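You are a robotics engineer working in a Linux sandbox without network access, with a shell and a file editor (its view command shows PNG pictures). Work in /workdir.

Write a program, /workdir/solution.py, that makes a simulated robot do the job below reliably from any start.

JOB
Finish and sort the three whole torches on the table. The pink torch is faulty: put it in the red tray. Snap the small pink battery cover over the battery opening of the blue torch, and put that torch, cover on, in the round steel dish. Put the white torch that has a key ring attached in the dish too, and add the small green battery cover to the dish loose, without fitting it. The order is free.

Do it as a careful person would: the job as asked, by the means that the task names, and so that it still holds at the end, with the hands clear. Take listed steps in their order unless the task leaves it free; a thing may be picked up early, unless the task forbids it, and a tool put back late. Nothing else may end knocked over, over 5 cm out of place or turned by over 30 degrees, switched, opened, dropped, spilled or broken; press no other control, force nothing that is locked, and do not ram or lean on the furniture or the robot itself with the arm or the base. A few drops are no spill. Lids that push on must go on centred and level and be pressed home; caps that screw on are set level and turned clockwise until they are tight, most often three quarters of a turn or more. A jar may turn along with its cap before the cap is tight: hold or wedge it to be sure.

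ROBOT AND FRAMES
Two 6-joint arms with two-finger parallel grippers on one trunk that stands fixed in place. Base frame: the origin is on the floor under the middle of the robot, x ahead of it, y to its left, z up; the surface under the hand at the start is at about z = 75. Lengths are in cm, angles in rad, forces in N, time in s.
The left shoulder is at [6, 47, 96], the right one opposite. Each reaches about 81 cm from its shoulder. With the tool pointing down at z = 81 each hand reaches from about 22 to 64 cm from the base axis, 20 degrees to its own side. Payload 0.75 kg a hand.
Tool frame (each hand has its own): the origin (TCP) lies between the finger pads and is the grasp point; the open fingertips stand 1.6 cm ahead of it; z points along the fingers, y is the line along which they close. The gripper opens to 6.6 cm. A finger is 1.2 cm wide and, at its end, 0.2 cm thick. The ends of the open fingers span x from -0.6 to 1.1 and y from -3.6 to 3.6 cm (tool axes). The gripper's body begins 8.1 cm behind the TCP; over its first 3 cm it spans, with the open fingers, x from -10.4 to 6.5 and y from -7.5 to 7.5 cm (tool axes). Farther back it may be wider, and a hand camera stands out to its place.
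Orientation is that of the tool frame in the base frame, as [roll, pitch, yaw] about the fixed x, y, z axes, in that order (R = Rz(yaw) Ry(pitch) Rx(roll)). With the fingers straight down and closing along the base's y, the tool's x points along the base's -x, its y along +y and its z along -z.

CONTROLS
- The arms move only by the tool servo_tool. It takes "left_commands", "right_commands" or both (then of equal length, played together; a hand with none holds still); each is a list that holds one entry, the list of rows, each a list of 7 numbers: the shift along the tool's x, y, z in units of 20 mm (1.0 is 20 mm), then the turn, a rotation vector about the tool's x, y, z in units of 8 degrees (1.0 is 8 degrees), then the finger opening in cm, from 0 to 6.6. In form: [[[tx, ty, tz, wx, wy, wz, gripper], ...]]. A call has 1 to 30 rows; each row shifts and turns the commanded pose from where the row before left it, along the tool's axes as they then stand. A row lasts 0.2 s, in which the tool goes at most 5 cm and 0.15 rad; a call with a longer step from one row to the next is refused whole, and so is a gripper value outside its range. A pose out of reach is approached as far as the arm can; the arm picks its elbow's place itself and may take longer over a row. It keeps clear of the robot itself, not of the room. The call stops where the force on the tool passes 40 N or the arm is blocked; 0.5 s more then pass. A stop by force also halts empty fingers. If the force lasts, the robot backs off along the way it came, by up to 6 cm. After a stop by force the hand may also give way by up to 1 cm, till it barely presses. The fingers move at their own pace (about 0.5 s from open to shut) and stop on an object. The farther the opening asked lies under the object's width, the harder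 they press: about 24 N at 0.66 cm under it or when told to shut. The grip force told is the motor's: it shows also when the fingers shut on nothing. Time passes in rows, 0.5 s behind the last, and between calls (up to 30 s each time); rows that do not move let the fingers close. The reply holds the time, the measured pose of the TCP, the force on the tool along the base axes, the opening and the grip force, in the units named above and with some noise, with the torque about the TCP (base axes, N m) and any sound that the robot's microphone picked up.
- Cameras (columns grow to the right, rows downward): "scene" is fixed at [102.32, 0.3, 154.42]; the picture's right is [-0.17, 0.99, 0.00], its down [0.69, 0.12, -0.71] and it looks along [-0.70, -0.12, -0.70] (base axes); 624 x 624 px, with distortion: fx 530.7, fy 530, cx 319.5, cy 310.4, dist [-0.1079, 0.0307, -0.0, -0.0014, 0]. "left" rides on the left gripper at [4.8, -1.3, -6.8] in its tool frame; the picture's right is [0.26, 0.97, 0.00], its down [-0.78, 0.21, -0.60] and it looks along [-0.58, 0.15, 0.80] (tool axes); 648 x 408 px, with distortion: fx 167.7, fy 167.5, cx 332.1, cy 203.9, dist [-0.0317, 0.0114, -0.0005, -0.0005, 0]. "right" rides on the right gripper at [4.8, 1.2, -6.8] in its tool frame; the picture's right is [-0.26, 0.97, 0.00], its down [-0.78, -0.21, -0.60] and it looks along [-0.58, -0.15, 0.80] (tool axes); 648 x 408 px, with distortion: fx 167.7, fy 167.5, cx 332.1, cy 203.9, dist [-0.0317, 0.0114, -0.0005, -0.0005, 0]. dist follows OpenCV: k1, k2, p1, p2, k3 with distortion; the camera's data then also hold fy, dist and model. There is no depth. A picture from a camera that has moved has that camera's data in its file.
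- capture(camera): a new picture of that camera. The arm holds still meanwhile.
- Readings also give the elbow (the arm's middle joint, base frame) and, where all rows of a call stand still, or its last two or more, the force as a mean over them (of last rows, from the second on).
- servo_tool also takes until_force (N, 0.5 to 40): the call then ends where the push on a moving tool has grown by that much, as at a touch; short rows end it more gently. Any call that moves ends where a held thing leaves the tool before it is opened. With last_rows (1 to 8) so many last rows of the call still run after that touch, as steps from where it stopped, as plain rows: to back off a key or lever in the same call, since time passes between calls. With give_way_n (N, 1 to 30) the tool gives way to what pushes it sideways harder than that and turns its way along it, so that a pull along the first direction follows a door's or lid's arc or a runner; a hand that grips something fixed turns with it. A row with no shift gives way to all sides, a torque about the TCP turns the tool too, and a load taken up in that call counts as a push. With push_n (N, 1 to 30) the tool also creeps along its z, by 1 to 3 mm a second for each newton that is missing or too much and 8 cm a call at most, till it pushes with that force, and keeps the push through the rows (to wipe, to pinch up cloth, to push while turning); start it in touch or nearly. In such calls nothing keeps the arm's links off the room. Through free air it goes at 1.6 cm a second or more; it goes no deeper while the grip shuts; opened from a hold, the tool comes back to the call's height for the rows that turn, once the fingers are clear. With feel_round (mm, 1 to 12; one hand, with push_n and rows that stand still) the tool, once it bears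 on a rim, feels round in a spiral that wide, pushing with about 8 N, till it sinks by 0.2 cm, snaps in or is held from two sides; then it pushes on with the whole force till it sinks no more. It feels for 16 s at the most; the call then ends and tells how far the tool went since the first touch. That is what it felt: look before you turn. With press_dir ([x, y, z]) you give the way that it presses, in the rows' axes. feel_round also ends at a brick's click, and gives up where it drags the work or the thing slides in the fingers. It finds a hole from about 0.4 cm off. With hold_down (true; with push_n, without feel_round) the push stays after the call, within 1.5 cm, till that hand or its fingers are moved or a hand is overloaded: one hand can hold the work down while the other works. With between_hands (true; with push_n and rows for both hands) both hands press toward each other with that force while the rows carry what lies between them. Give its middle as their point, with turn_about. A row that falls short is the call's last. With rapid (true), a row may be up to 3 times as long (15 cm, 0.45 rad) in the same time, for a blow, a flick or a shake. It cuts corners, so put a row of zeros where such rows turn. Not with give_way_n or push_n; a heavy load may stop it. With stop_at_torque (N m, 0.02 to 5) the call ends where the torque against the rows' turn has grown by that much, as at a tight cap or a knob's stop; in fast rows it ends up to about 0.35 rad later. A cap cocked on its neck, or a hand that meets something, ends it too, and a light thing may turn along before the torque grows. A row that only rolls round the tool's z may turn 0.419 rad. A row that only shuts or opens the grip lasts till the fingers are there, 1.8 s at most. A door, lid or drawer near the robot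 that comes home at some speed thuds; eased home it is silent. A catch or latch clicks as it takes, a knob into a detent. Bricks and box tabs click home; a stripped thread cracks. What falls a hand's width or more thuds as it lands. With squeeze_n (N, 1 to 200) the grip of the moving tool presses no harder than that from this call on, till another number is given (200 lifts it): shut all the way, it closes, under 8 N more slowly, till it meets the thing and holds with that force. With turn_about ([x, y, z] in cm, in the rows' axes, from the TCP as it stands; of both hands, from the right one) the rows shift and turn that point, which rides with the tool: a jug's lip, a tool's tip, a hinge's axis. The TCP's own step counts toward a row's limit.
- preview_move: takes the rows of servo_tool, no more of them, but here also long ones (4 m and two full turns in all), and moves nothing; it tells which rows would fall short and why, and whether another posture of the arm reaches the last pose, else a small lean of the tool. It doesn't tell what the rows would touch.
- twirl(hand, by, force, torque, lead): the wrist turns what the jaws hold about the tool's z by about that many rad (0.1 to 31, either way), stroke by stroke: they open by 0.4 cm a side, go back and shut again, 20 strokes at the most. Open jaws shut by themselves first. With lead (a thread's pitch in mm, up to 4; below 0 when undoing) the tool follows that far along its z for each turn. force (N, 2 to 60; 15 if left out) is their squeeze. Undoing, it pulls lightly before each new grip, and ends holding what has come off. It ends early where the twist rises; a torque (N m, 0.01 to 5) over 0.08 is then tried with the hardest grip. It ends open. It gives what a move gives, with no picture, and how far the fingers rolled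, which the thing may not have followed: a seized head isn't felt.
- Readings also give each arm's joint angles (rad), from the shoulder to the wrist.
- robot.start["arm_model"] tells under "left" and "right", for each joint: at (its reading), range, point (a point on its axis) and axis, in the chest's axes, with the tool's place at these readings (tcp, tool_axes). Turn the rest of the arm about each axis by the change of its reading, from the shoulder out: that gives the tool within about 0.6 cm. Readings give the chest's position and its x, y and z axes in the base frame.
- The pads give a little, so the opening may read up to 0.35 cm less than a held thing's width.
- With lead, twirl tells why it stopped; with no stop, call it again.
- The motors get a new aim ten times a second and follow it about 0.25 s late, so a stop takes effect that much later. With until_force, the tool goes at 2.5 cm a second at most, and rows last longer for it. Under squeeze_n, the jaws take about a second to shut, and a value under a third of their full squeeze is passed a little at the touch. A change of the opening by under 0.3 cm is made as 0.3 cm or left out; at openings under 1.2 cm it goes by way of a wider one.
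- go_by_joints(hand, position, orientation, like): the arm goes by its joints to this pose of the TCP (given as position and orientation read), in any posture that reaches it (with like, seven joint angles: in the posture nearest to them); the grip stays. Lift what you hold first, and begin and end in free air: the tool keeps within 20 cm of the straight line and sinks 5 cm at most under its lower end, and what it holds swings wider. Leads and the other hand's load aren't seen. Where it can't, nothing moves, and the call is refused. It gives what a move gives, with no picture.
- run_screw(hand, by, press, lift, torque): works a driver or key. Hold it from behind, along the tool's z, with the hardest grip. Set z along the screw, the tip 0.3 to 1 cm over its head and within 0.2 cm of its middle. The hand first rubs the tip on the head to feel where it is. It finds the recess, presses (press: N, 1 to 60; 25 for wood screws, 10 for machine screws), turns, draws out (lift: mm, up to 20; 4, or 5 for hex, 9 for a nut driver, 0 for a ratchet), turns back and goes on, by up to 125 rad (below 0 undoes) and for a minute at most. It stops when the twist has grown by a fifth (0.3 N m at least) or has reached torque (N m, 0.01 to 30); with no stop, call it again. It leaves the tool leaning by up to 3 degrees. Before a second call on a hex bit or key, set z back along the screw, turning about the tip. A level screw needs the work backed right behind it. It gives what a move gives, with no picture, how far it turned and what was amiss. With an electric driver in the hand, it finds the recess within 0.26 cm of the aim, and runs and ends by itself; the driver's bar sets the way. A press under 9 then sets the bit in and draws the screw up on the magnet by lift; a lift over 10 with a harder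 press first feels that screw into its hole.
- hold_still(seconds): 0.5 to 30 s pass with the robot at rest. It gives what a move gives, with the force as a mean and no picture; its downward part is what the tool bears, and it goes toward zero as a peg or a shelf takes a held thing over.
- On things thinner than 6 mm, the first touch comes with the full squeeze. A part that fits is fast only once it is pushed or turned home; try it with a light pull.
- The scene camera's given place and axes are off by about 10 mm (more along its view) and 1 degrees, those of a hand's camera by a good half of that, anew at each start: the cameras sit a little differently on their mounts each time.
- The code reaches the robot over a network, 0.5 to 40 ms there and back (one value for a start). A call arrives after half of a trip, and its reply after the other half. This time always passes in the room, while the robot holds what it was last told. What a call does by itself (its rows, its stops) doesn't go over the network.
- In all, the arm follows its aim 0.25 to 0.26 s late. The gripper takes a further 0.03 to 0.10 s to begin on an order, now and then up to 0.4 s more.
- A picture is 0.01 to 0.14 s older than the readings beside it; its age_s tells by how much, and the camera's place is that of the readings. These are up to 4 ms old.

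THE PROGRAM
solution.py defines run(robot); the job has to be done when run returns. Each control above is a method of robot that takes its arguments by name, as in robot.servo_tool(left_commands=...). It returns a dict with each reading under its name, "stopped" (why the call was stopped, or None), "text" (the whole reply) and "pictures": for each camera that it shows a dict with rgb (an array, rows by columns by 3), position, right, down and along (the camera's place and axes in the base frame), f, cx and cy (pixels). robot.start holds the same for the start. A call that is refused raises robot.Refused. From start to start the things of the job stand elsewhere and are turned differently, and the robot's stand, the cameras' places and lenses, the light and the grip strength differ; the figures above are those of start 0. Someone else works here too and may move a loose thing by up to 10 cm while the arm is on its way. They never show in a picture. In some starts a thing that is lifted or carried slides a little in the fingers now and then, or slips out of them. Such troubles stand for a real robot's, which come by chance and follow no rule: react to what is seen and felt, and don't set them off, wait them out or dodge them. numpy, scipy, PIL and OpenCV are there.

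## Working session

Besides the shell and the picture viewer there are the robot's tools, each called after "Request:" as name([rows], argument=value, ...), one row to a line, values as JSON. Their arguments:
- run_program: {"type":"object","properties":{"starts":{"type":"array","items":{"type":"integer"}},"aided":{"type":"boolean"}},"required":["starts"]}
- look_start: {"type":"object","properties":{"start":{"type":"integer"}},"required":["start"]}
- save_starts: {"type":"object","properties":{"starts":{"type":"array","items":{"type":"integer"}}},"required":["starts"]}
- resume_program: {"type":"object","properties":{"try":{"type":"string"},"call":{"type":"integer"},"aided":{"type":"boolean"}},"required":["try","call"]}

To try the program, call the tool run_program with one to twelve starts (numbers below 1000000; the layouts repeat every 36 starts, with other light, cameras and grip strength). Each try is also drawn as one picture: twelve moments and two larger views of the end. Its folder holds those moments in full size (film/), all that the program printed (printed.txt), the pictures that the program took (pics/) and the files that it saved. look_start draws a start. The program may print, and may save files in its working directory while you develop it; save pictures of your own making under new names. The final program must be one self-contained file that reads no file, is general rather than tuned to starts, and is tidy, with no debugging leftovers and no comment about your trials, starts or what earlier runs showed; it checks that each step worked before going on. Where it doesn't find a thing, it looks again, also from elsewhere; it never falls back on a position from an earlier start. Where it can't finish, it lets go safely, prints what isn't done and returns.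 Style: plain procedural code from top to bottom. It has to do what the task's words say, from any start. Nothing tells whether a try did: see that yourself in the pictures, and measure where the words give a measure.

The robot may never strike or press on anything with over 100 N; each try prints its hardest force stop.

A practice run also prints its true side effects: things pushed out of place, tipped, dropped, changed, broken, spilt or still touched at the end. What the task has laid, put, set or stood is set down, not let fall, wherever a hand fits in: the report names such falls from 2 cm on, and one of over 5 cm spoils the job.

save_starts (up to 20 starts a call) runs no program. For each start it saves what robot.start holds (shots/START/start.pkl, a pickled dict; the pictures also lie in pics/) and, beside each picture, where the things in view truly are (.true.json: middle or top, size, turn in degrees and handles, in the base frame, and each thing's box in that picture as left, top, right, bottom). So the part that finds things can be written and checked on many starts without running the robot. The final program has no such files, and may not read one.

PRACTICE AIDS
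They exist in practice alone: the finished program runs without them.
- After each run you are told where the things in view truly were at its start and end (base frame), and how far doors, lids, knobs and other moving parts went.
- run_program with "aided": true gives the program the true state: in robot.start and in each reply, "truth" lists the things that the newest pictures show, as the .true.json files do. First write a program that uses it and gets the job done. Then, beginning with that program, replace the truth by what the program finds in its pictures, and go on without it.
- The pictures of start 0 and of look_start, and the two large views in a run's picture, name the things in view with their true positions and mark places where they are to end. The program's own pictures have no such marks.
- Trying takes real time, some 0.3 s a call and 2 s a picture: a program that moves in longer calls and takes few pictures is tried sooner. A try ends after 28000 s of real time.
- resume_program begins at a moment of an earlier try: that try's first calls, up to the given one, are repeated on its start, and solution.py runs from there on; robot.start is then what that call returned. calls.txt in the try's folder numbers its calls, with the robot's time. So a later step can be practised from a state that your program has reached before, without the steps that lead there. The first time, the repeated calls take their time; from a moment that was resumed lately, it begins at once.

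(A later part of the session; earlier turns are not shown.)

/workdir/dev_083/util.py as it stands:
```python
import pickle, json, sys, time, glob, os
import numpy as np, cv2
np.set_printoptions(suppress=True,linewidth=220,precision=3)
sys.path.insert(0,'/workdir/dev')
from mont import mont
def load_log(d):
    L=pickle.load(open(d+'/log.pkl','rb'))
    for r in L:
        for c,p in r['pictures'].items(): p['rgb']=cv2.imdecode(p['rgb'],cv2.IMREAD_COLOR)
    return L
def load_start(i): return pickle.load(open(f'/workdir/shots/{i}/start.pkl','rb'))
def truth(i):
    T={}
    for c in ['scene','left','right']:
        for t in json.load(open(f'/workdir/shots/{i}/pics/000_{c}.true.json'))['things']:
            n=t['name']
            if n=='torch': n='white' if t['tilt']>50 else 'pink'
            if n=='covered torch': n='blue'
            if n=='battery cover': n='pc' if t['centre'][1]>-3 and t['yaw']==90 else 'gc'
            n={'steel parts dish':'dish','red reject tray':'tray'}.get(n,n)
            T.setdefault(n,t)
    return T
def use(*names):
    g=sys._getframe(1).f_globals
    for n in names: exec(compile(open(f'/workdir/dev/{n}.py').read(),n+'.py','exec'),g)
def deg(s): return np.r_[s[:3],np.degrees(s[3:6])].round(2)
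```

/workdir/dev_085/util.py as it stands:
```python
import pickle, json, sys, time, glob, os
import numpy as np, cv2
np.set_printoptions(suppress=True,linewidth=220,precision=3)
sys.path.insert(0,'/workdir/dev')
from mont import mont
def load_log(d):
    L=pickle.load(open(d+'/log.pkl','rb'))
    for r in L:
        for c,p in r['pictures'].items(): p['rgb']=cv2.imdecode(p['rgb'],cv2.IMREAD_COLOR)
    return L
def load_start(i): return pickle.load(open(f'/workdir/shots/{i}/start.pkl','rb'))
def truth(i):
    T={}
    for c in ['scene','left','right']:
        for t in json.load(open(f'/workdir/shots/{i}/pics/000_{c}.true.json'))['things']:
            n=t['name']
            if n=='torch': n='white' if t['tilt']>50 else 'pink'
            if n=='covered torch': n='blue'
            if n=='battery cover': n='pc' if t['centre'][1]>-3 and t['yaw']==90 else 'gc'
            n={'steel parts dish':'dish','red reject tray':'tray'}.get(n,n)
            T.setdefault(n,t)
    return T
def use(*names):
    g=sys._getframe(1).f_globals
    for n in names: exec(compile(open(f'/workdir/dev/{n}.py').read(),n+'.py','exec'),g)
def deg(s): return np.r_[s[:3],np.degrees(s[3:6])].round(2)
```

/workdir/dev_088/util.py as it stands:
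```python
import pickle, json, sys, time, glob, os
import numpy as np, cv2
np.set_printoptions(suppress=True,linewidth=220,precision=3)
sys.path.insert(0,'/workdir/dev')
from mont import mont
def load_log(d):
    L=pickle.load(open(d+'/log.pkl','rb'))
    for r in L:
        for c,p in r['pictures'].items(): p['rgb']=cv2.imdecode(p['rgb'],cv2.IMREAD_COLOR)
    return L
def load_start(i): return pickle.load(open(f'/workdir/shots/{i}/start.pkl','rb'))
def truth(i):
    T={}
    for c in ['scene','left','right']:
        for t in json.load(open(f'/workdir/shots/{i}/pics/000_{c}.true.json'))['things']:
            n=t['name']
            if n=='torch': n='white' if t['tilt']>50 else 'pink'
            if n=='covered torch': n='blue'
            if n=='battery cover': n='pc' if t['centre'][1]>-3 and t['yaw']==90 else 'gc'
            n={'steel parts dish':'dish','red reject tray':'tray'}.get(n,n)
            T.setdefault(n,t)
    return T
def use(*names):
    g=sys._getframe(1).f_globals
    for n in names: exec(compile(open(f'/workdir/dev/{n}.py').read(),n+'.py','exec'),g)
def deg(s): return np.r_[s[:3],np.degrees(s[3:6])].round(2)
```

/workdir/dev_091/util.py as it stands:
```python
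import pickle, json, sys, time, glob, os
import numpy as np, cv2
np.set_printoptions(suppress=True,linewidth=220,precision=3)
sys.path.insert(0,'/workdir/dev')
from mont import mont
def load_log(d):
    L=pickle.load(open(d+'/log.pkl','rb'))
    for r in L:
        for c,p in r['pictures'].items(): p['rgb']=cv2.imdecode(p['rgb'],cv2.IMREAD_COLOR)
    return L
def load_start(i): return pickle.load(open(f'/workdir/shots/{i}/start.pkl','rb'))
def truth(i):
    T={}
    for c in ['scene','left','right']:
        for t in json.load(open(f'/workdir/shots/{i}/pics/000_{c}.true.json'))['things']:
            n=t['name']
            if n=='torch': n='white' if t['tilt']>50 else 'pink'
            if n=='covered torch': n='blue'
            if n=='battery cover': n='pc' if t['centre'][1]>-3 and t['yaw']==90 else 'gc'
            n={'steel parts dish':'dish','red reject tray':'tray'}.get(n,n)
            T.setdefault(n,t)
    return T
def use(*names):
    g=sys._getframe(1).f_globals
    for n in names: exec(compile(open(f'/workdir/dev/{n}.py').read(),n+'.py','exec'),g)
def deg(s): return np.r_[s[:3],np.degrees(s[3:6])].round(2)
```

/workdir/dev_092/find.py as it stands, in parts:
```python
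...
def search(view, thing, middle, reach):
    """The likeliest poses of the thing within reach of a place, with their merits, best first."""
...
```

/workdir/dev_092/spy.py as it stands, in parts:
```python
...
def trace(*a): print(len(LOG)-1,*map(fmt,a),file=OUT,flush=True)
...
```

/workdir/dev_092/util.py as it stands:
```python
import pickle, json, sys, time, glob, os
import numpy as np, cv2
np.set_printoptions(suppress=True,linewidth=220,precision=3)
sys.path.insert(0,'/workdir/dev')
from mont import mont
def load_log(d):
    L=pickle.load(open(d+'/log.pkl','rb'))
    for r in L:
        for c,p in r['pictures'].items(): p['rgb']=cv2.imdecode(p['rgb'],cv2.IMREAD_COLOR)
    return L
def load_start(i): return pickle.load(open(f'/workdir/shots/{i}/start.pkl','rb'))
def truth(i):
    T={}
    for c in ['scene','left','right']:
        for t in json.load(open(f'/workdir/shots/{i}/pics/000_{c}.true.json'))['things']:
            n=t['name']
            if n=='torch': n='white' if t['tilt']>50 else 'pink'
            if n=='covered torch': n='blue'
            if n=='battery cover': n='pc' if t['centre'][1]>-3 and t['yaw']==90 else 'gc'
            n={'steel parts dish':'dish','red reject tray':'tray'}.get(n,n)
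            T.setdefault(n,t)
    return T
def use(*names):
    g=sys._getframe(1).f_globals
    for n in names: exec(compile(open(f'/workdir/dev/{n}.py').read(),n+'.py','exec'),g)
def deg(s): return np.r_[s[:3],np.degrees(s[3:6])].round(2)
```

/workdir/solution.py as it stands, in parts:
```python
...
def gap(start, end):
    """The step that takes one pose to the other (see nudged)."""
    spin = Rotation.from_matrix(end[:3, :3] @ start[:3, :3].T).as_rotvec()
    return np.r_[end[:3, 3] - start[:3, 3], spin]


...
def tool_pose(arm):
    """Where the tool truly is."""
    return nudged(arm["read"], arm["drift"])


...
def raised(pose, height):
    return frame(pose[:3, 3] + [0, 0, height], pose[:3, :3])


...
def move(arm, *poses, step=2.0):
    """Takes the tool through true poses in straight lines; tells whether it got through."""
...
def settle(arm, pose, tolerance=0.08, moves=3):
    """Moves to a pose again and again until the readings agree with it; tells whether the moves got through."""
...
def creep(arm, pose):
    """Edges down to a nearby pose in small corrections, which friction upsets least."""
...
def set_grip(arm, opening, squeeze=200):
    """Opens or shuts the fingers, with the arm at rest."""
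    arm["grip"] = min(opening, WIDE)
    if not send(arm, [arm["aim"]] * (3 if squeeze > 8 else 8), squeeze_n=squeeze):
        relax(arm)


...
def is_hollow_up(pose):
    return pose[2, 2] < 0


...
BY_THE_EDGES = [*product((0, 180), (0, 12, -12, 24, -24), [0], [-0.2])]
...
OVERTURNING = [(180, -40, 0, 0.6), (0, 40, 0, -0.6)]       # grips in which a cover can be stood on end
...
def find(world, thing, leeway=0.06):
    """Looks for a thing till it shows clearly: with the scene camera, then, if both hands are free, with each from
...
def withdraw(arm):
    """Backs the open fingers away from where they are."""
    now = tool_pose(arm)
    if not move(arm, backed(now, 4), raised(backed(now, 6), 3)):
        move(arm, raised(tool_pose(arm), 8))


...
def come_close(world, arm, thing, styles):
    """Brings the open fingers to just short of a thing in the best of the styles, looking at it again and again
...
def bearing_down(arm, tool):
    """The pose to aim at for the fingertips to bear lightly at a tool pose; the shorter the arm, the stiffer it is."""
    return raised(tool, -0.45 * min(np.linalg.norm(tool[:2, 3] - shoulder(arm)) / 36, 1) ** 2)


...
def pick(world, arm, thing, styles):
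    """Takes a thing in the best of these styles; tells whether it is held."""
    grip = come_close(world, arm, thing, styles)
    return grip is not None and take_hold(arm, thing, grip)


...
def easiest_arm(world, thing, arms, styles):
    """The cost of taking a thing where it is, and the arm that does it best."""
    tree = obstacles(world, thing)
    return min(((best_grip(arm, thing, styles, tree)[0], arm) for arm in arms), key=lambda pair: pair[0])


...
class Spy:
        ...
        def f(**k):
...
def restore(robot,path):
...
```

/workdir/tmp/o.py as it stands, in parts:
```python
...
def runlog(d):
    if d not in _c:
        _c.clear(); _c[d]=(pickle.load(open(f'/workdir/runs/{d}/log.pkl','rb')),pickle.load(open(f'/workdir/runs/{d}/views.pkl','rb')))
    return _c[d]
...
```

```bash
cd /workdir; python - <<'E'
import sys; sys.path.insert(0,'tmp')
from o import *
L,V=runlog('094_start3022')
for a,b in ((211,216),(341,346),(433,438),(493,498),(528,533),(657,662),(789,795)):
    for n in range(a,b):
        r=L[n]
        if r['tag']!='servo_tool': continue
        s='left' if 'left_commands' in r['args'] else 'right'; rows=r['args'][s+'_commands'][0]
        print(n,s,len(rows),r['clock'],r[s+'_position'],r[s+'_opening'],r[s+'_grasp_force'],r[s+'_force'],r['args'].get('squeeze_n'),(r['stopped'] or '')[:30])
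    print()
E
```

```text
211 left 5 465.9 [40.46, 6.11, 77.53] 2.65 0.1 [-0.6, 1.5, -0.1] None 
212 left 5 467.4 [40.37, 5.99, 77.56] 2.65 0.2 [-8.1, 5.3, -0.6] None 
213 left 5 468.9 [40.5, 5.97, 77.09] 2.74 1.7 [-6.1, 6.2, 4.2] None 
214 left 8 473.6 [40.53, 5.83, 77.17] 1.15 7.4 [-3.6, 2.0, 2.2] 5 
215 left 13 475.7 [37.57, 3.0, 81.59] 0.07 0.1 [-0.2, 0.2, 0.6] None stopped in row 6 (left hand): 

341 left 5 782.1 [43.39, 5.16, 77.6] 2.69 0.0 [2.8, -1.7, -3.9] None 
342 left 5 783.6 [43.35, 5.09, 77.31] 2.69 0.0 [0.0, 0.0, -0.1] None 
343 left 8 787.1 [43.33, 5.09, 77.29] 1.2 2.6 [7.2, -3.9, -0.1] 5 
344 left 30 794.5 [40.56, 3.39, 83.17] 1.2 3.2 [-7.5, 13.9, 4.8] None 
345 left 14 796.4 [40.24, 3.12, 83.31] 0.0 7.7 [1.8, -2.5, -0.3] None stopped in row 5 (left hand): 

434 left 5 1022.5 [42.73, 2.85, 77.77] 2.69 0.0 [-4.7, 4.9, 0.4] None 
435 left 5 1024.0 [42.88, 2.79, 77.36] 2.76 1.2 [5.6, -4.4, 3.8] None 
436 left 8 1027.3 [42.9, 2.75, 77.36] 1.17 4.8 [-12.6, 12.1, 2.9] 5 
437 left 20 1030.8 [35.81, 0.01, 81.38] 0.0 16.8 [-0.7, 0.5, -0.5] None stopped in row 13 (left hand):

493 right 5 1171.5 [36.7, -2.16, 76.31] 2.65 0.1 [1.9, 1.0, -0.7] None 
494 right 5 1173.0 [36.54, -2.1, 76.3] 2.65 0.1 [2.7, 6.1, -3.8] None 
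495 right 5 1174.5 [36.69, -2.03, 75.97] 2.65 0.1 [2.9, 1.5, 0.8] None 
496 right 8 1177.7 [36.73, -1.98, 76.02] 1.08 6.0 [-0.6, -1.0, 2.5] 5 
497 right 30 1180.3 [36.68, -1.98, 78.15] 0.05 0.0 [3.1, 3.2, -0.8] None stopped in row 4 (right hand):

528 right 5 1250.9 [36.4, -2.06, 76.16] 2.65 0.1 [0.8, -0.1, -1.6] None 
529 right 5 1252.5 [36.5, -1.89, 76.53] 2.65 0.0 [6.7, 5.4, -3.8] None 
530 right 5 1254.2 [36.47, -1.95, 75.97] 2.65 0.1 [-2.1, -2.6, 0.3] None 
531 right 8 1257.3 [36.53, -1.91, 76.02] 1.1 5.9 [-1.2, -1.4, 1.3] 5 
532 right 30 1263.8 [35.68, -0.39, 81.25] 0.0 17.4 [-3.8, -4.5, 0.2] None stopped in row 22 (right hand)

657 left 5 1522.8 [38.98, 11.45, 76.84] 2.69 0.0 [-0.4, 0.9, -0.8] None 
658 left 5 1524.4 [38.79, 11.46, 76.8] 2.69 0.1 [-0.3, 1.6, -1.9] None 
659 left 5 1525.9 [38.82, 11.3, 76.48] 2.69 0.1 [-8.7, 12.3, 2.4] None 
660 left 8 1529.0 [38.83, 11.26, 76.48] 1.17 3.8 [-3.8, 7.0, 2.3] 5 
661 left 30 1536.5 [32.65, 0.74, 81.01] 0.0 15.2 [0.9, -1.5, 0.3] None stopped in row 30 (left hand):

790 left 5 1812.6 [36.43, -1.29, 77.69] 2.69 0.0 [3.8, -4.2, -1.6] None 
791 left 5 1814.1 [36.55, -1.4, 77.66] 2.69 0.1 [4.0, -4.5, -1.4] None 
792 left 5 1815.7 [36.52, -1.45, 77.26] 2.74 1.5 [-0.5, 2.8, 1.9] None 
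793 left 8 1820.6 [36.57, -1.49, 77.26] 1.15 5.1 [3.2, -2.7, 0.2] 5 
794 left 13 1823.7 [32.54, -5.58, 81.95] 1.17 6.2 [2.3, -3.3, -1.6] None 
```

```bash
cd /workdir; awk '$1>=233 && $1<=345' runs/094_start3022/trace.txt | grep -v "changed\| down" | cut -c1-150; echo; awk '$1>=205 && $1<=386' runs/094_start3014/trace.txt | grep -v "changed\| down" | cut -c1-150
```

```text
233   sight blue torch 0.76 <[30.12 -2.9  76.2 ] [97.  1. 28.]>
233   sight pink cover 0.94 <[41.06  2.68 75.  ] [-0.  0. 66.]>
233 SORTED blue torch False False
233 reach pink cover 0.4 0.4
236 confirm pink cover 0.82 [180] <[41.28  2.75 75.  ] [-0.  0. 66.]>
236 pick left pink cover (0, -12, 0, -0.2) 1.27
239  near True [197] 0.66 <[41.27  2.72 75.  ] [-0.  0. 66.]>
242  near True [139] 0.6 <[41.27  2.69 75.  ] [-0.  0. 66.]>
242  hollow 0.45
242  other side <[41.32  2.86 75.53] [180.   0.  67.]>
243 reach pink cover 1.2 0.3
248 confirm pink cover 0.83 [184] <[41.37  3.03 75.53] [-180.    0. -113.]>
248 pick right pink cover (180, -40, 0, 0.6) 1.27
251  near True [159] 0.67 <[41.35  2.98 75.53] [-180.    0. -113.]>
254  near True [110] 0.64 <[41.35  2.97 75.53] [-180.   -0. -114.]>
254  hollow 0.287
257  at [-0.16 -0.04 -0.12 -0.5  -0.6   1.3 ] [-4.7 -5.1  6.5]
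258  shut 0.55 1.27 [-0.17 -0.    0.02  0.   -0.2  -0.  ]
263   sight pink cover 0.92 <[41.35  2.85 75.  ] [-0.  0. 70.]>
263 reach pink cover 0.3 0.3
266 confirm pink cover 0.82 [167] <[41.58  2.92 75.  ] [-0.  0. 70.]>
266 pick left pink cover (0, -12, 0, -0.2) 1.27
269  near True [207] 0.73 <[41.58  2.9  75.  ] [-0.  0. 70.]>
272  near True [136] 0.68 <[41.58  2.87 75.  ] [-0.  0. 70.]>
272  hollow 0.344
272  other side <[41.61  3.04 75.53] [180.   0.  72.]>
273 reach pink cover 1.2 0.3
278 confirm pink cover 0.86 [169] <[41.64  3.17 75.53] [ 180.    0. -109.]>
278 pick right pink cover (180, -40, 0, 0.6) 1.27
281  near True [174] 0.68 <[41.63  3.15 75.53] [-180.   -0. -109.]>
283  near True [122] 0.59 <[41.62  3.12 75.53] [-180.   -0. -110.]>
283  hollow 0.351
286  at [-0.04 -0.21 -0.19 -0.7  -0.7   0.9 ] [-1.2 -1.7  4.7]
287  shut 0.39 1.27 [-0.29  0.    0.01 -0.   -0.4  -0.  ]
292   sight pink cover 0.94 <[41.5   3.28 75.  ] [-0.  0. 74.]>
292 reach pink cover 0.3 0.3
295 confirm pink cover 0.88 [186] <[41.74  3.34 75.  ] [-0.  0. 75.]>
295 pick left pink cover (0, -12, 0, -0.2) 1.27
298  near True [208] 0.71 <[41.75  3.33 75.  ] [-0.  0. 74.]>
301  near True [142] 0.69 <[41.74  3.29 75.  ] [-0.  0. 74.]>
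301  hollow 0.346
301  other side <[41.76  3.46 75.53] [180.   0.  76.]>
302 reach pink cover 1.2 0.3
307 confirm pink cover 0.87 [180] <[41.77  3.5  75.53] [-180.    0.   75.]>
307 pick right pink cover (0, 40, 0, -0.6) 1.27
310  near True [166] 0.86 <[41.76  3.49 75.53] [-180.    0.   75.]>
312  near True [118] 0.86 <[41.75  3.48 75.53] [180.   0.  75.]>
312  hollow 0.273
314  at [-0.21 -0.07 -0.12 -0.4  -0.3   1.1 ] [-4.  -5.8  5.7]
315  shut 0.39 1.27 [-0.19 -0.    0.01  0.   -0.3  -0.  ]
320   sight pink cover 0.94 <[42.1   3.55 75.  ] [  -0.   -0. -104.]>
320 reach pink cover 0.3 0.3
323 confirm pink cover 0.85 [190] <[42.29  3.48 75.  ] [-0.  0. 78.]>
323 pick left pink cover (0, -12, 0, -0.2) 1.27
326  near True [203] 0.68 <[42.28  3.47 75.  ] [-0.  0. 77.]>
329  near True [152] 0.61 <[42.28  3.43 75.  ] [-0.  0. 77.]>
329  hollow 0.37
329  other side <[42.29  3.61 75.53] [180.   0.  78.]>
330 reach pink cover 1.3 0.3
333 confirm pink cover 0.95 [202] <[42.3   3.62 75.53] [-180.    0.   78.]>
333 pick left pink cover (180, -40, 0, 0.6) 1.27
336  near True [207] 1.0 <[42.3   3.62 75.53] [-180.    0.   78.]>
339  near True [197] 1.0 <[42.3   3.62 75.53] [-180.    0.   78.]>
339  hollow 0.279
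342  at [-0.08  0.09 -0.04  0.4   0.3   0.2 ] [ 0.   0.  -0.1]
343  shut 1.2 1.27 [-0.09  0.   -0.01 -0.   -0.3  -0.  ]
345 !! stopped in row 5 (left hand): the held thing left the tool; the commanded pose is now the measured one
345 lost pink cover 0.0

205  at [-0.12  0.12  0.01  0.5   0.2  -0.2 ] [-4.4  4.7  2.3]
206  shut 1.2 1.27 [-0.12  0.   -0.06 -0.   -0.5   0.  ]
208  load [139] 0.96 [ 0.06 -0.01  0.01 -0.    0.3  -0.2 ]
208 STATE ahead
211  load [113] 0.96 [ 0.05 -0.01  0.   -0.    0.8  -0.4 ]
212  cover 0.57 [ 0.07  0.09  1.01 -0.1   0.   -0.3 ] [ 0.06  0.13  1.01 -0.1   0.    0.1 ]
225  cover 0.59 [ 0.08  0.05  0.47 -0.2   0.5  -0.1 ] [ 0.07  0.14  0.47 -0.2   0.5   4.9 ]
229  cover 0.57 [ 0.03 -0.02  0.26  0.2  -0.1   0.1 ] [ 0.07 -0.06  0.26  0.2  -0.1   2.5 ]
233  cover 0.96 [ 0.07 -0.06  0.    0.    0.    0.  ] [ 0.1 -0.2  0.   0.  -0.  -0.1]
254  load [117] 0.93 [-0.09  0.02  0.09 -0.    0.9  -0.5 ]
255  cover 0.53 [-0.17 -0.03  1.28  0.    0.1   0.  ] [-0.03  0.04  1.28  0.    0.1  -0.4 ]
266  cover 0.6 [-0.02  0.02  0.61 -0.4   0.5  -0.2 ] [-0.09  0.07  0.61 -0.4   0.5   3.2 ]
279  cover 0.72 [-0.23 -0.22  0.36 -0.1   0.4  -0.1 ] [-0.25 -0.33  0.37 -0.1   0.3  -0.3 ]
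292  cover 0.65 [-0.19  0.24  0.28  0.4  -0.2  -0.3 ] [-0.25  0.25  0.28  0.4  -0.2   3.8 ]
305  cover 0.69 [ 0.11  0.01  0.01  0.1  -0.   -0.  ] [ 0.17  0.02  0.01  0.1  -0.1   0.5 ]
312  cover 0.69 [ 0.03 -0.01  0.2   0.2  -0.3   0.3 ] [ 0.02 -0.02  0.2   0.2  -0.4   1.1 ]
316  cover 0.51 [ 0.02 -0.02  0.    0.    0.    0.  ] [-0.22 -0.1  -0.   -0.    0.    4.4 ]
337  load [120] 0.79 [-0.38 -0.05  0.04  0.   -0.   -0.2 ]
338  cover 0.71 [-0.21 -0.07  1.1   0.   -1.4   0.6 ] [-0.18  0.02  1.1   0.1  -1.4   2.8 ]
351  cover 0.77 [-0.01 -0.1   0.73 -0.3   0.1   0.2 ] [ 0.04 -0.12  0.73 -0.3   0.1   2.8 ]
357  cover 0.73 [ 0.02 -0.04  0.27 -0.3   0.2   0.2 ] [ 0.01 -0.06  0.27 -0.3   0.2   2.4 ]
361  cover 0.74 [ 0.01 -0.06  0.    0.    0.    0.  ] [ 0.14  0.02  0.    0.   -0.    1.8 ]
378  press 7.4 [-0.02  0.06  0.07] [33.06 -4.04 77.22]
379  press 10.4 [-0.02  0.01  0.06] [33.06 -4.04 77.22]
380  press 10.0 [-0.04 -0.01  0.06] [33.06 -4.04 77.22]
381  press 12.4 [-0.05 -0.01  0.04] [33.06 -4.04 77.22]
382  press 14.4 [-0.08  0.02  0.01] [33.06 -4.04 77.22]
383 !! heard: snap
383  press 17.3 [-0.08  0.03 -0.11] [33.06 -4.04 77.22]
385  cover 0.6 [ 0.14  0.02  0.    0.   -0.    1.8 ] [ 0.1  -0.03  0.   -0.   -0.    1.5 ]
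```

```bash
cd /workdir; cat > tmp/hol.py <<'E'
import glob,re,sys
for d in sorted(glob.glob('runs/0[4-9]*_*')):
    try: L=open(d+'/trace.txt').read().split('\n')
    except: continue
    cur=None; hol=0; at=''; hb=0
    for i,l in enumerate(L):
        m=re.search(r'pick (\w+) (\w+ \w+) \((.*)\)',l)
        if m: cur=m; hol=0; hb=0
        m=re.search(r' hollow ([\d.]+)',l)
        if m: hol=float(m[1])
        if ' at [' in l: at=l[l.index('['):]
        if 'held back' in l: hb+=1
        if ' shut ' in l and cur and 'cover' in cur[2] and hol>0.12:
            w=l.split(); nxt=[x for x in L[i+1:i+5] if 'lost' in x]
            print(d[5:],w[0],cur[1],cur[2],cur[3],at,'hb',hb,'shut',w[2],'LOST' if nxt else '')
E
python tmp/hol.py | cut -c1-170
```

```text
053_start9 209 right pink cover 0, 24, 0, -0.2 [-0.23 -0.4  -0.91 -0.7   0.8   0.2 ] hb 0 shut 0.0 
053_start9 228 right pink cover 0, 24, 0, -0.2 [-0.27 -0.11 -0.19  0.    0.2  -0.2 ] hb 0 shut 0.0 
053_start9 247 right pink cover 0, 24, 0, -0.2 [-0.12 -0.15  0.02 -0.2   0.3  -0.2 ] hb 0 shut 1.12 
053_start9 304 left pink cover 180, -24, 0, -0.2 [-0.12  0.11  0.05  0.4   0.4  -0.  ] hb 0 shut 1.08 
053_start9 348 left pink cover 180, 0, 0, -0.2 [-0.1   0.03  0.14  0.2   0.2   0.1 ] hb 0 shut 1.08 
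053_start9 372 left pink cover 180, 0, 0, -0.2 [-0.05 -0.01  0.21  0.1  -0.1   0.  ] hb 0 shut 1.08 
053_start9 433 left pink cover 180, -24, 0, -0.2 [-0.2   0.23 -0.03  0.5   0.2   0.  ] hb 0 shut 1.06 
053_start9 480 left pink cover 180, 0, 0, -0.2 [-0.1  -0.04  0.17  0.2  -0.    0.  ] hb 0 shut 1.1 
053_start9 505 left pink cover 180, -38, 0, 0.8 [-0.01 -0.02  0.   -0.1   0.    0.1 ] hb 0 shut 1.08 
055_start16 418 left pink cover 180, -24, 0, -0.2 [-0.1   0.08  0.09  0.1   0.   -0.  ] hb 0 shut 1.07 LOST
055_start19 261 left pink cover 180, -24, 0, -0.2 [-0.15  0.13 -0.09  0.3   0.3   0.2 ] hb 0 shut 1.09 
055_start19 305 left pink cover 180, 0, 0, -0.2 [-0.1   0.    0.04  0.2   0.1   0.1 ] hb 0 shut 1.07 
055_start19 324 left pink cover 180, 0, 0, -0.2 [-0.13  0.15  0.02  0.3   0.1   0.1 ] hb 0 shut 1.01 
055_start19 343 left pink cover 0, 0, 0, -0.2 [-0.08 -0.03  0.06 -0.    0.1  -0.1 ] hb 0 shut 1.09 
055_start19 391 left pink cover 180, 0, 0, -0.2 [-0.05  0.1  -0.01  0.2   0.1  -0.2 ] hb 0 shut 1.05 
055_start19 411 left pink cover 180, 0, 0, -0.2 [-0.01 -0.03  0.04  0.1   0.1  -0.  ] hb 0 shut 1.09 
055_start19 431 left pink cover 0, 0, 0, -0.2 [-0.03  0.02  0.05  0.1   0.1   0.3 ] hb 0 shut 1.05 
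055_start19 451 left pink cover 180, 0, 0, -0.2 [ 0.08 -0.01 -0.02  0.1   0.2  -0.1 ] hb 0 shut 1.09 
055_start19 471 left pink cover 180, 0, 0, -0.2 [-0.1   0.01  0.01  0.1   0.1   0.1 ] hb 0 shut 1.07 
055_start19 491 left pink cover 180, 0, 0, -0.2 [-0.06  0.02  0.02  0.2   0.1  -0.1 ] hb 0 shut 1.07 
055_start19 511 left pink cover 180, 0, 0, -0.2 [-0.08  0.1   0.06  0.2   0.3   0.1 ] hb 0 shut 0.21 
055_start19 530 left pink cover 180, 0, 0, -0.2 [-0.06  0.03  0.05  0.2   0.1  -0.2 ] hb 0 shut 0.0 
055_start20 322 right green cover 180, 0, 0, -0.2 [-0.17 -0.13  0.14 -0.3   0.5   0.  ] hb 0 shut 0.23 
055_start20 391 left pink cover 180, -24, 0, -0.2 [ 0.04 -0.08  0.07  0.    0.    0.4 ] hb 0 shut 1.06 
055_start20 417 left pink cover 180, 0, 0, -0.2 [-0.01  0.2   0.09  0.4   0.4  -0.1 ] hb 0 shut 1.1 
055_start20 439 left pink cover 180, 0, 0, -0.2 [ 0.02  0.03  0.16  0.1  -0.1   0.1 ] hb 0 shut 1.08 
055_start20 460 left pink cover 0, 0, 0, -0.2 [-0.04 -0.02  0.19  0.   -0.    0.2 ] hb 0 shut 1.1 
055_start20 482 left pink cover 180, 0, 0, -0.2 [-0.11  0.04  0.13  0.1   0.3  -0.  ] hb 0 shut 1.08 
055_start20 504 left pink cover 0, 0, 0, -0.2 [ 0.05  0.01  0.2  -0.2  -0.1  -0.  ] hb 0 shut 1.08 
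055_start21 472 left pink cover 180, 12, 0, -0.2 [-0.13  0.18  0.06  0.5   0.2  -0.5 ] hb 0 shut 0.35 
055_start21 491 left pink cover 180, 12, 0, -0.2 [-0.22 -0.16  0.02 -0.2   0.2  -0.2 ] hb 0 shut 0.35 
055_start21 510 left pink cover 180, 12, 0, -0.2 [-0.08  0.12  0.01  0.4  -0.   -0.1 ] hb 0 shut 1.06 
055_start21 532 left pink cover 180, 12, 0, -0.2 [-0.04  0.03  0.14  0.2  -0.   -0.1 ] hb 0 shut 1.09 
065_start16 100 left pink cover 0, 0, 0, -0.2 [-0.03  0.11  0.1   0.2   0.    0.1 ] [-0.9  2.9  1.1] hb 0 shut 1.18 
065_start16 123 left pink cover 0, 40, 0, -0.8 [-0.1   0.08  0.03  0.2   0.3   0.1 ] [-9.4  5.6  1.9] hb 0 shut 1.1 LOST
065_start16 152 right pink cover 0, 40, 0, -0.8 [-0.   -0.06  0.09 -0.    0.2  -0.3 ] [-5.3 -9.5  6.6] hb 0 shut 0.35 
065_start16 178 right pink cover 180, -12, 0, -0.2 [-0.1  -0.16  0.07 -0.3   0.2   0.1 ] [-2.6 -3.1  1.7] hb 0 shut 1.18 LOST
065_start16 209 left pink cover 0, 40, 0, -0.8 [-0.04  0.18  0.07  0.2   0.4   0.1 ] [ 4.7 -5.1  1.5] hb 0 shut 0.35 
065_start16 256 left pink cover 0, 40, 0, -0.8 [-0.04  0.17  0.07  0.4   0.1  -0.  ] [ 3.  -2.3  2. ] hb 0 shut 1.05 LOST
065_start16 286 left pink cover 0, 40, 0, -0.8 [0.04 0.17 0.03 0.3  0.2  0.3 ] [-3.2  4.7  3.4] hb 0 shut 1.05 LOST
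065_start16 317 left pink cover 0, 40, 0, -0.8 [-0.08  0.03  0.06  0.2   0.3   0.1 ] [0.3 1.3 1.4] hb 0 shut 0.38 
065_start16 344 right pink cover 180, 0, 0, -0.2 [-0.02 -0.01  0.16  0.1  -0.    0.2 ] [-7.5 -5.8  1.3] hb 0 shut 1.15 
065_start16 371 left pink cover 0, 40, 0, -0.8 [-0.05  0.13  0.03  0.3   0.3   0.  ] [0.5 2.5 1.6] hb 0 shut 1.05 LOST
065_start18 75 right pink cover 180, 0, 0, -0.2 [-0.1  -0.05  0.21 -0.1   0.1  -0.1 ] [1.7 4.  0.5] hb 0 shut 1.17 
065_start18 134 right pink cover 180, 0, 0, -0.2 [-0.11 -0.07  0.18 -0.3   0.1  -0.  ] [1.4 1.1 0.9] hb 0 shut 1.14 
065_start18 159 left pink cover 0, 40, 0, -0.8 [ 0.01  0.26 -0.03  0.5   0.3   0.3 ] [-0.7  0.8  5.3] hb 0 shut 1.08 
066_start16 80 right pink cover 0, 40, 0, -0.2 [-0.08 -0.03  0.05 -0.   -0.    0.2 ] [-6.7 -7.7  2.5] hb 0 shut 1.15 LOST
066_start16 149 left pink cover 0, 40, 0, -0.2 [-0.25  0.17  0.06  0.6   0.5   0.1 ] [ 3.3 -3.5 -0.3] hb 0 shut 1.07 LOST
066_start16 229 left pink cover 0, 0, 0, -0.2 [-0.07  0.06  0.14  0.    0.   -0.2 ] [-0.1 -1.9  6.4] hb 0 shut 1.15 
066_start16 253 left pink cover 180, -40, 0, 0.2 [-0.24  0.11  0.05  0.4   0.6  -0.1 ] [ 1.3 -0.6  2.9] hb 0 shut 1.15 
066_start16 287 left pink cover 180, -12, 0, -0.2 [0.02 0.08 0.1  0.3  0.1  0.2 ] [-4.1  5.8  0.7] hb 0 shut 1.15 
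066_start16 309 left pink cover 180, -40, 0, 0.2 [-0.15  0.07  0.04  0.1   0.1  -0.2 ] [-4.3  5.2  2.2] hb 0 shut 1.15 
066_start18 79 right pink cover 180, 0, 0, -0.2 [-0.09 -0.04  0.15 -0.1   0.2  -0.3 ] [-2.  -1.7  2.2] hb 0 shut 1.14 
066_start18 107 left pink cover 180, -40, 0, 0.2 [-0.01  0.17  0.08  0.2   0.1  -0.1 ] [-3.3  3.3  3.2] hb 0 shut 0.39 
066_start18 137 left pink cover 180, -40, 0, 0.2 [-0.01  0.29  0.05  0.4   0.3   0.2 ] [-3.2  1.6  2.2] hb 0 shut 1.2 
066_start18 259 left pink cover 180, -40, 0, 0.2 [ 0.02  0.    0.05  0.1  -0.1   0.2 ] [-9.8 11.   3.3] hb 0 shut 1.11 
067_start65 284 left pink cover 0, 40, 0, -0.6 [-0.03  0.05  0.02  0.3  -0.1   0.1 ] [ 3.9 -2.5  0. ] hb 0 shut 0.36 
067_start65 314 left pink cover 0, 40, 0, -0.6 [-0.08  0.1   0.04  0.4   0.1  -0.2 ] [-10.3  13.6   2.5] hb 0 shut 0.42 
067_start65 341 right pink cover 0, 0, 0, -0.2 [-0.09 -0.1   0.19 -0.3   0.3   0.2 ] [-4.6 -6.2  0.5] hb 0 shut 1.12 
067_start65 365 right pink cover 0, 40, 0, -0.6 [-0.28 -0.2   0.09 -0.5   0.3   0.1 ] [-0.5  0.5 -0.1] hb 0 shut 1.14 
070_start20 293 right green cover 180, -12, 0, -0.2 [-0.06 -0.07  0.13 -0.2   0.3   0.1 ] [-6.  -9.   2.2] hb 0 shut 1.15 
070_start8 268 left pink cover 180, -40, 0, 0.6 [-0.03  0.08  0.01  0.1   0.2   0.  ] [-9.1 10.6  3.5] hb 0 shut 1.11 
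078_start88 212 left pink cover 180, -40, 0, 0.6 [-0.07  0.03  0.06  0.2   0.3  -0.  ] [-5.2  3.2  4.7] hb 0 shut 1.18 
079_start100 98 right green cover 180, 0, 0, -0.2 [ 0.05 -0.07  0.   -0.1  -0.1   0.  ] [-5.  -3.8  5. ] hb 0 shut 1.18 
083_start1044 251 right green cover 180, 0, 0, -0.2 [-0.13 -0.06  0.04 -0.1   0.3  -0.2 ] [-0.4 -1.1  5.3] hb 0 shut 1.19 
083_start2004 85 right green cover 180, 0, 0, -0.2 [-0.05 -0.11  0.09 -0.2  -0.1   0.3 ] [-4.  -6.7 -0.4] hb 0 shut 1.16 
084_start2012 267 right pink cover 180, -40, 0, 0.6 [-0.11 -0.1   0.   -0.3   0.3  -0.  ] [-2.  -0.6  2. ] hb 0 shut 1.16 LOST
084_start2018 412 right pink cover 180, 0, 0, -0.2 [-0.04  0.04  0.22 -0.2   0.2  -0.1 ] [0.7 1.5 1.1] hb 0 shut 1.15 
084_start2018 439 left pink cover 180, -40, 0, 0.6 [-0.05  0.03  0.12  0.3   0.1   0.1 ] [ 0.1 -1.3  1.4] hb 0 shut 1.15 
086_start2020 234 left pink cover 0, 40, 0, -0.6 [-0.1   0.1  -0.06  0.6   0.2  -0.1 ] [-1.2  5.   5.1] hb 0 shut 1.01 LOST
086_start2020 263 left pink cover 180, 0, 0, -0.2 [-0.12  0.06  0.08  0.1   0.3  -0.2 ] [ 1.3 -1.   3.9] hb 0 shut 1.18 
086_start2020 288 left pink cover 180, -40, 0, 0.6 [-0.03  0.14 -0.06  0.4  -0.1  -0.2 ] [-5.2  5.1  4.4] hb 0 shut 1.07 LOST
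087_start2034 89 right green cover 0, 0, 0, -0.2 [-0.06 -0.04  0.14 -0.1   0.2  -0.  ] [-6.8 -4.1  3.2] hb 0 shut 1.2 
092_start2063 154 right green cover 0, 0, 0, -0.2 [-0.37 -0.16 -0.44 -0.6   0.7   0.1 ] [ 3.4  1.2 11.5] hb 0 shut 1.2 LOST
094_start3022 258 right pink cover 180, -40, 0, 0.6 [-0.16 -0.04 -0.12 -0.5  -0.6   1.3 ] [-4.7 -5.1  6.5] hb 0 shut 0.55 
094_start3022 287 right pink cover 180, -40, 0, 0.6 [-0.04 -0.21 -0.19 -0.7  -0.7   0.9 ] [-1.2 -1.7  4.7] hb 0 shut 0.39 
094_start3022 315 right pink cover 0, 40, 0, -0.6 [-0.21 -0.07 -0.12 -0.4  -0.3   1.1 ] [-4.  -5.8  5.7] hb 0 shut 0.39 
094_start3022 343 left pink cover 180, -40, 0, 0.6 [-0.08  0.09 -0.04  0.4   0.3   0.2 ] [ 0.   0.  -0.1] hb 0 shut 1.2 LOST
094_start3022 496 right pink cover 180, -40, 0, 0.6 [-0.18 -0.14 -0.   -0.3   0.4   0.1 ] [2.9 1.5 0.8] hb 0 shut 1.08 LOST
094_start3022 531 right pink cover 180, -40, 0, 0.6 [ 0.02 -0.06  0.03 -0.1  -0.1   0.4 ] [-2.1 -2.6  0.3] hb 0 shut 1.1 LOST
094_start3022 707 right pink cover 180, -40, 0, 0.6 [-0.06 -0.14  0.06 -0.5   0.    0.  ] [-0.4 -3.   4.6] hb 0 shut 1.2 
```

```bash
cd /workdir; ls runs/094_start3022/*.pkl | tr '\n' ' '; cat > dev/hg2.py <<'E'
FRESH=1
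VAR=[0]
def take_hold(arm, thing, grip):
    tool = thing["pose"] @ grip["tool"]
    if VAR[0]==0: through = settle(arm, raised(tool, 0.4), moves=2) and move(arm, bearing_down(arm, tool))
    else:
        through = settle(arm, raised(tool, 0.4), moves=2); creep(arm, raised(tool, 0.05))
    g=gap(tool_pose(arm), tool); loc=tool[:3,:3].T@g[:3]; f=arm['force']
    set_grip(arm, 0, thing["squeeze"])
    trace("RESULT", VAR[0], arm['side'], str(grip['style']), g[:3], 'lateral', round(loc[1],2), f[2], 'shut', arm["opening"])
    set_grip(arm, grip['opening']); withdraw(arm)
def _run(robot):
    world=restore(robot,'094_start3022/after234'); cover=world['things']['pink cover']
    for k in range(20):
        VAR[0]=k%2; arm=world['arms'][1-(k//2)%2]; st=[OVERTURNING[(k//4)%2]]
        if cover['pose'] is None and not find(world,cover): break
        if not is_hollow_up(cover['pose']):
            come_close(world,arm,cover,BY_THE_EDGES); withdraw(arm)
            if cover['pose'] is None: continue
            if not is_hollow_up(cover['pose']): trace('dome up'); break
        if easiest_arm(world,cover,[arm],st)[0]>20: st=OVERTURNING
        if easiest_arm(world,cover,[arm],st)[0]>20: trace('skip',k); continue
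        pick(world,arm,cover,st); cover['fumbles']=[]; cover['misses']=[]
E
./mk.sh hg2.py; tail -3 solution.py; cat mk.sh
```

```text
runs/094_start3022/after115.pkl runs/094_start3022/after234.pkl runs/094_start3022/after351.pkl runs/094_start3022/after460.pkl runs/094_start3022/after56.pkl runs/094_start3022/after683.pkl runs/094_start3022/after84.pkl runs/094_start3022/after869.pkl runs/094_start3022/ahead.pkl runs/094_start3022/log.pkl runs/094_start3022/views.pkl SKIP=()
def after(world): pass
import warnings; warnings.filterwarnings("ignore",message="Gimbal")
#!/bin/bash
cd /workdir/dev; cat geo.py kin.py arm.py reg.py fing.py shape.py models.py col.py find.py see.py plan.py act.py job.py spy.py ${1:+$1.py} > ../solution.py; cd ..; python -m py_compile solution.pycat: hg2.py.py: No such file or directory
```

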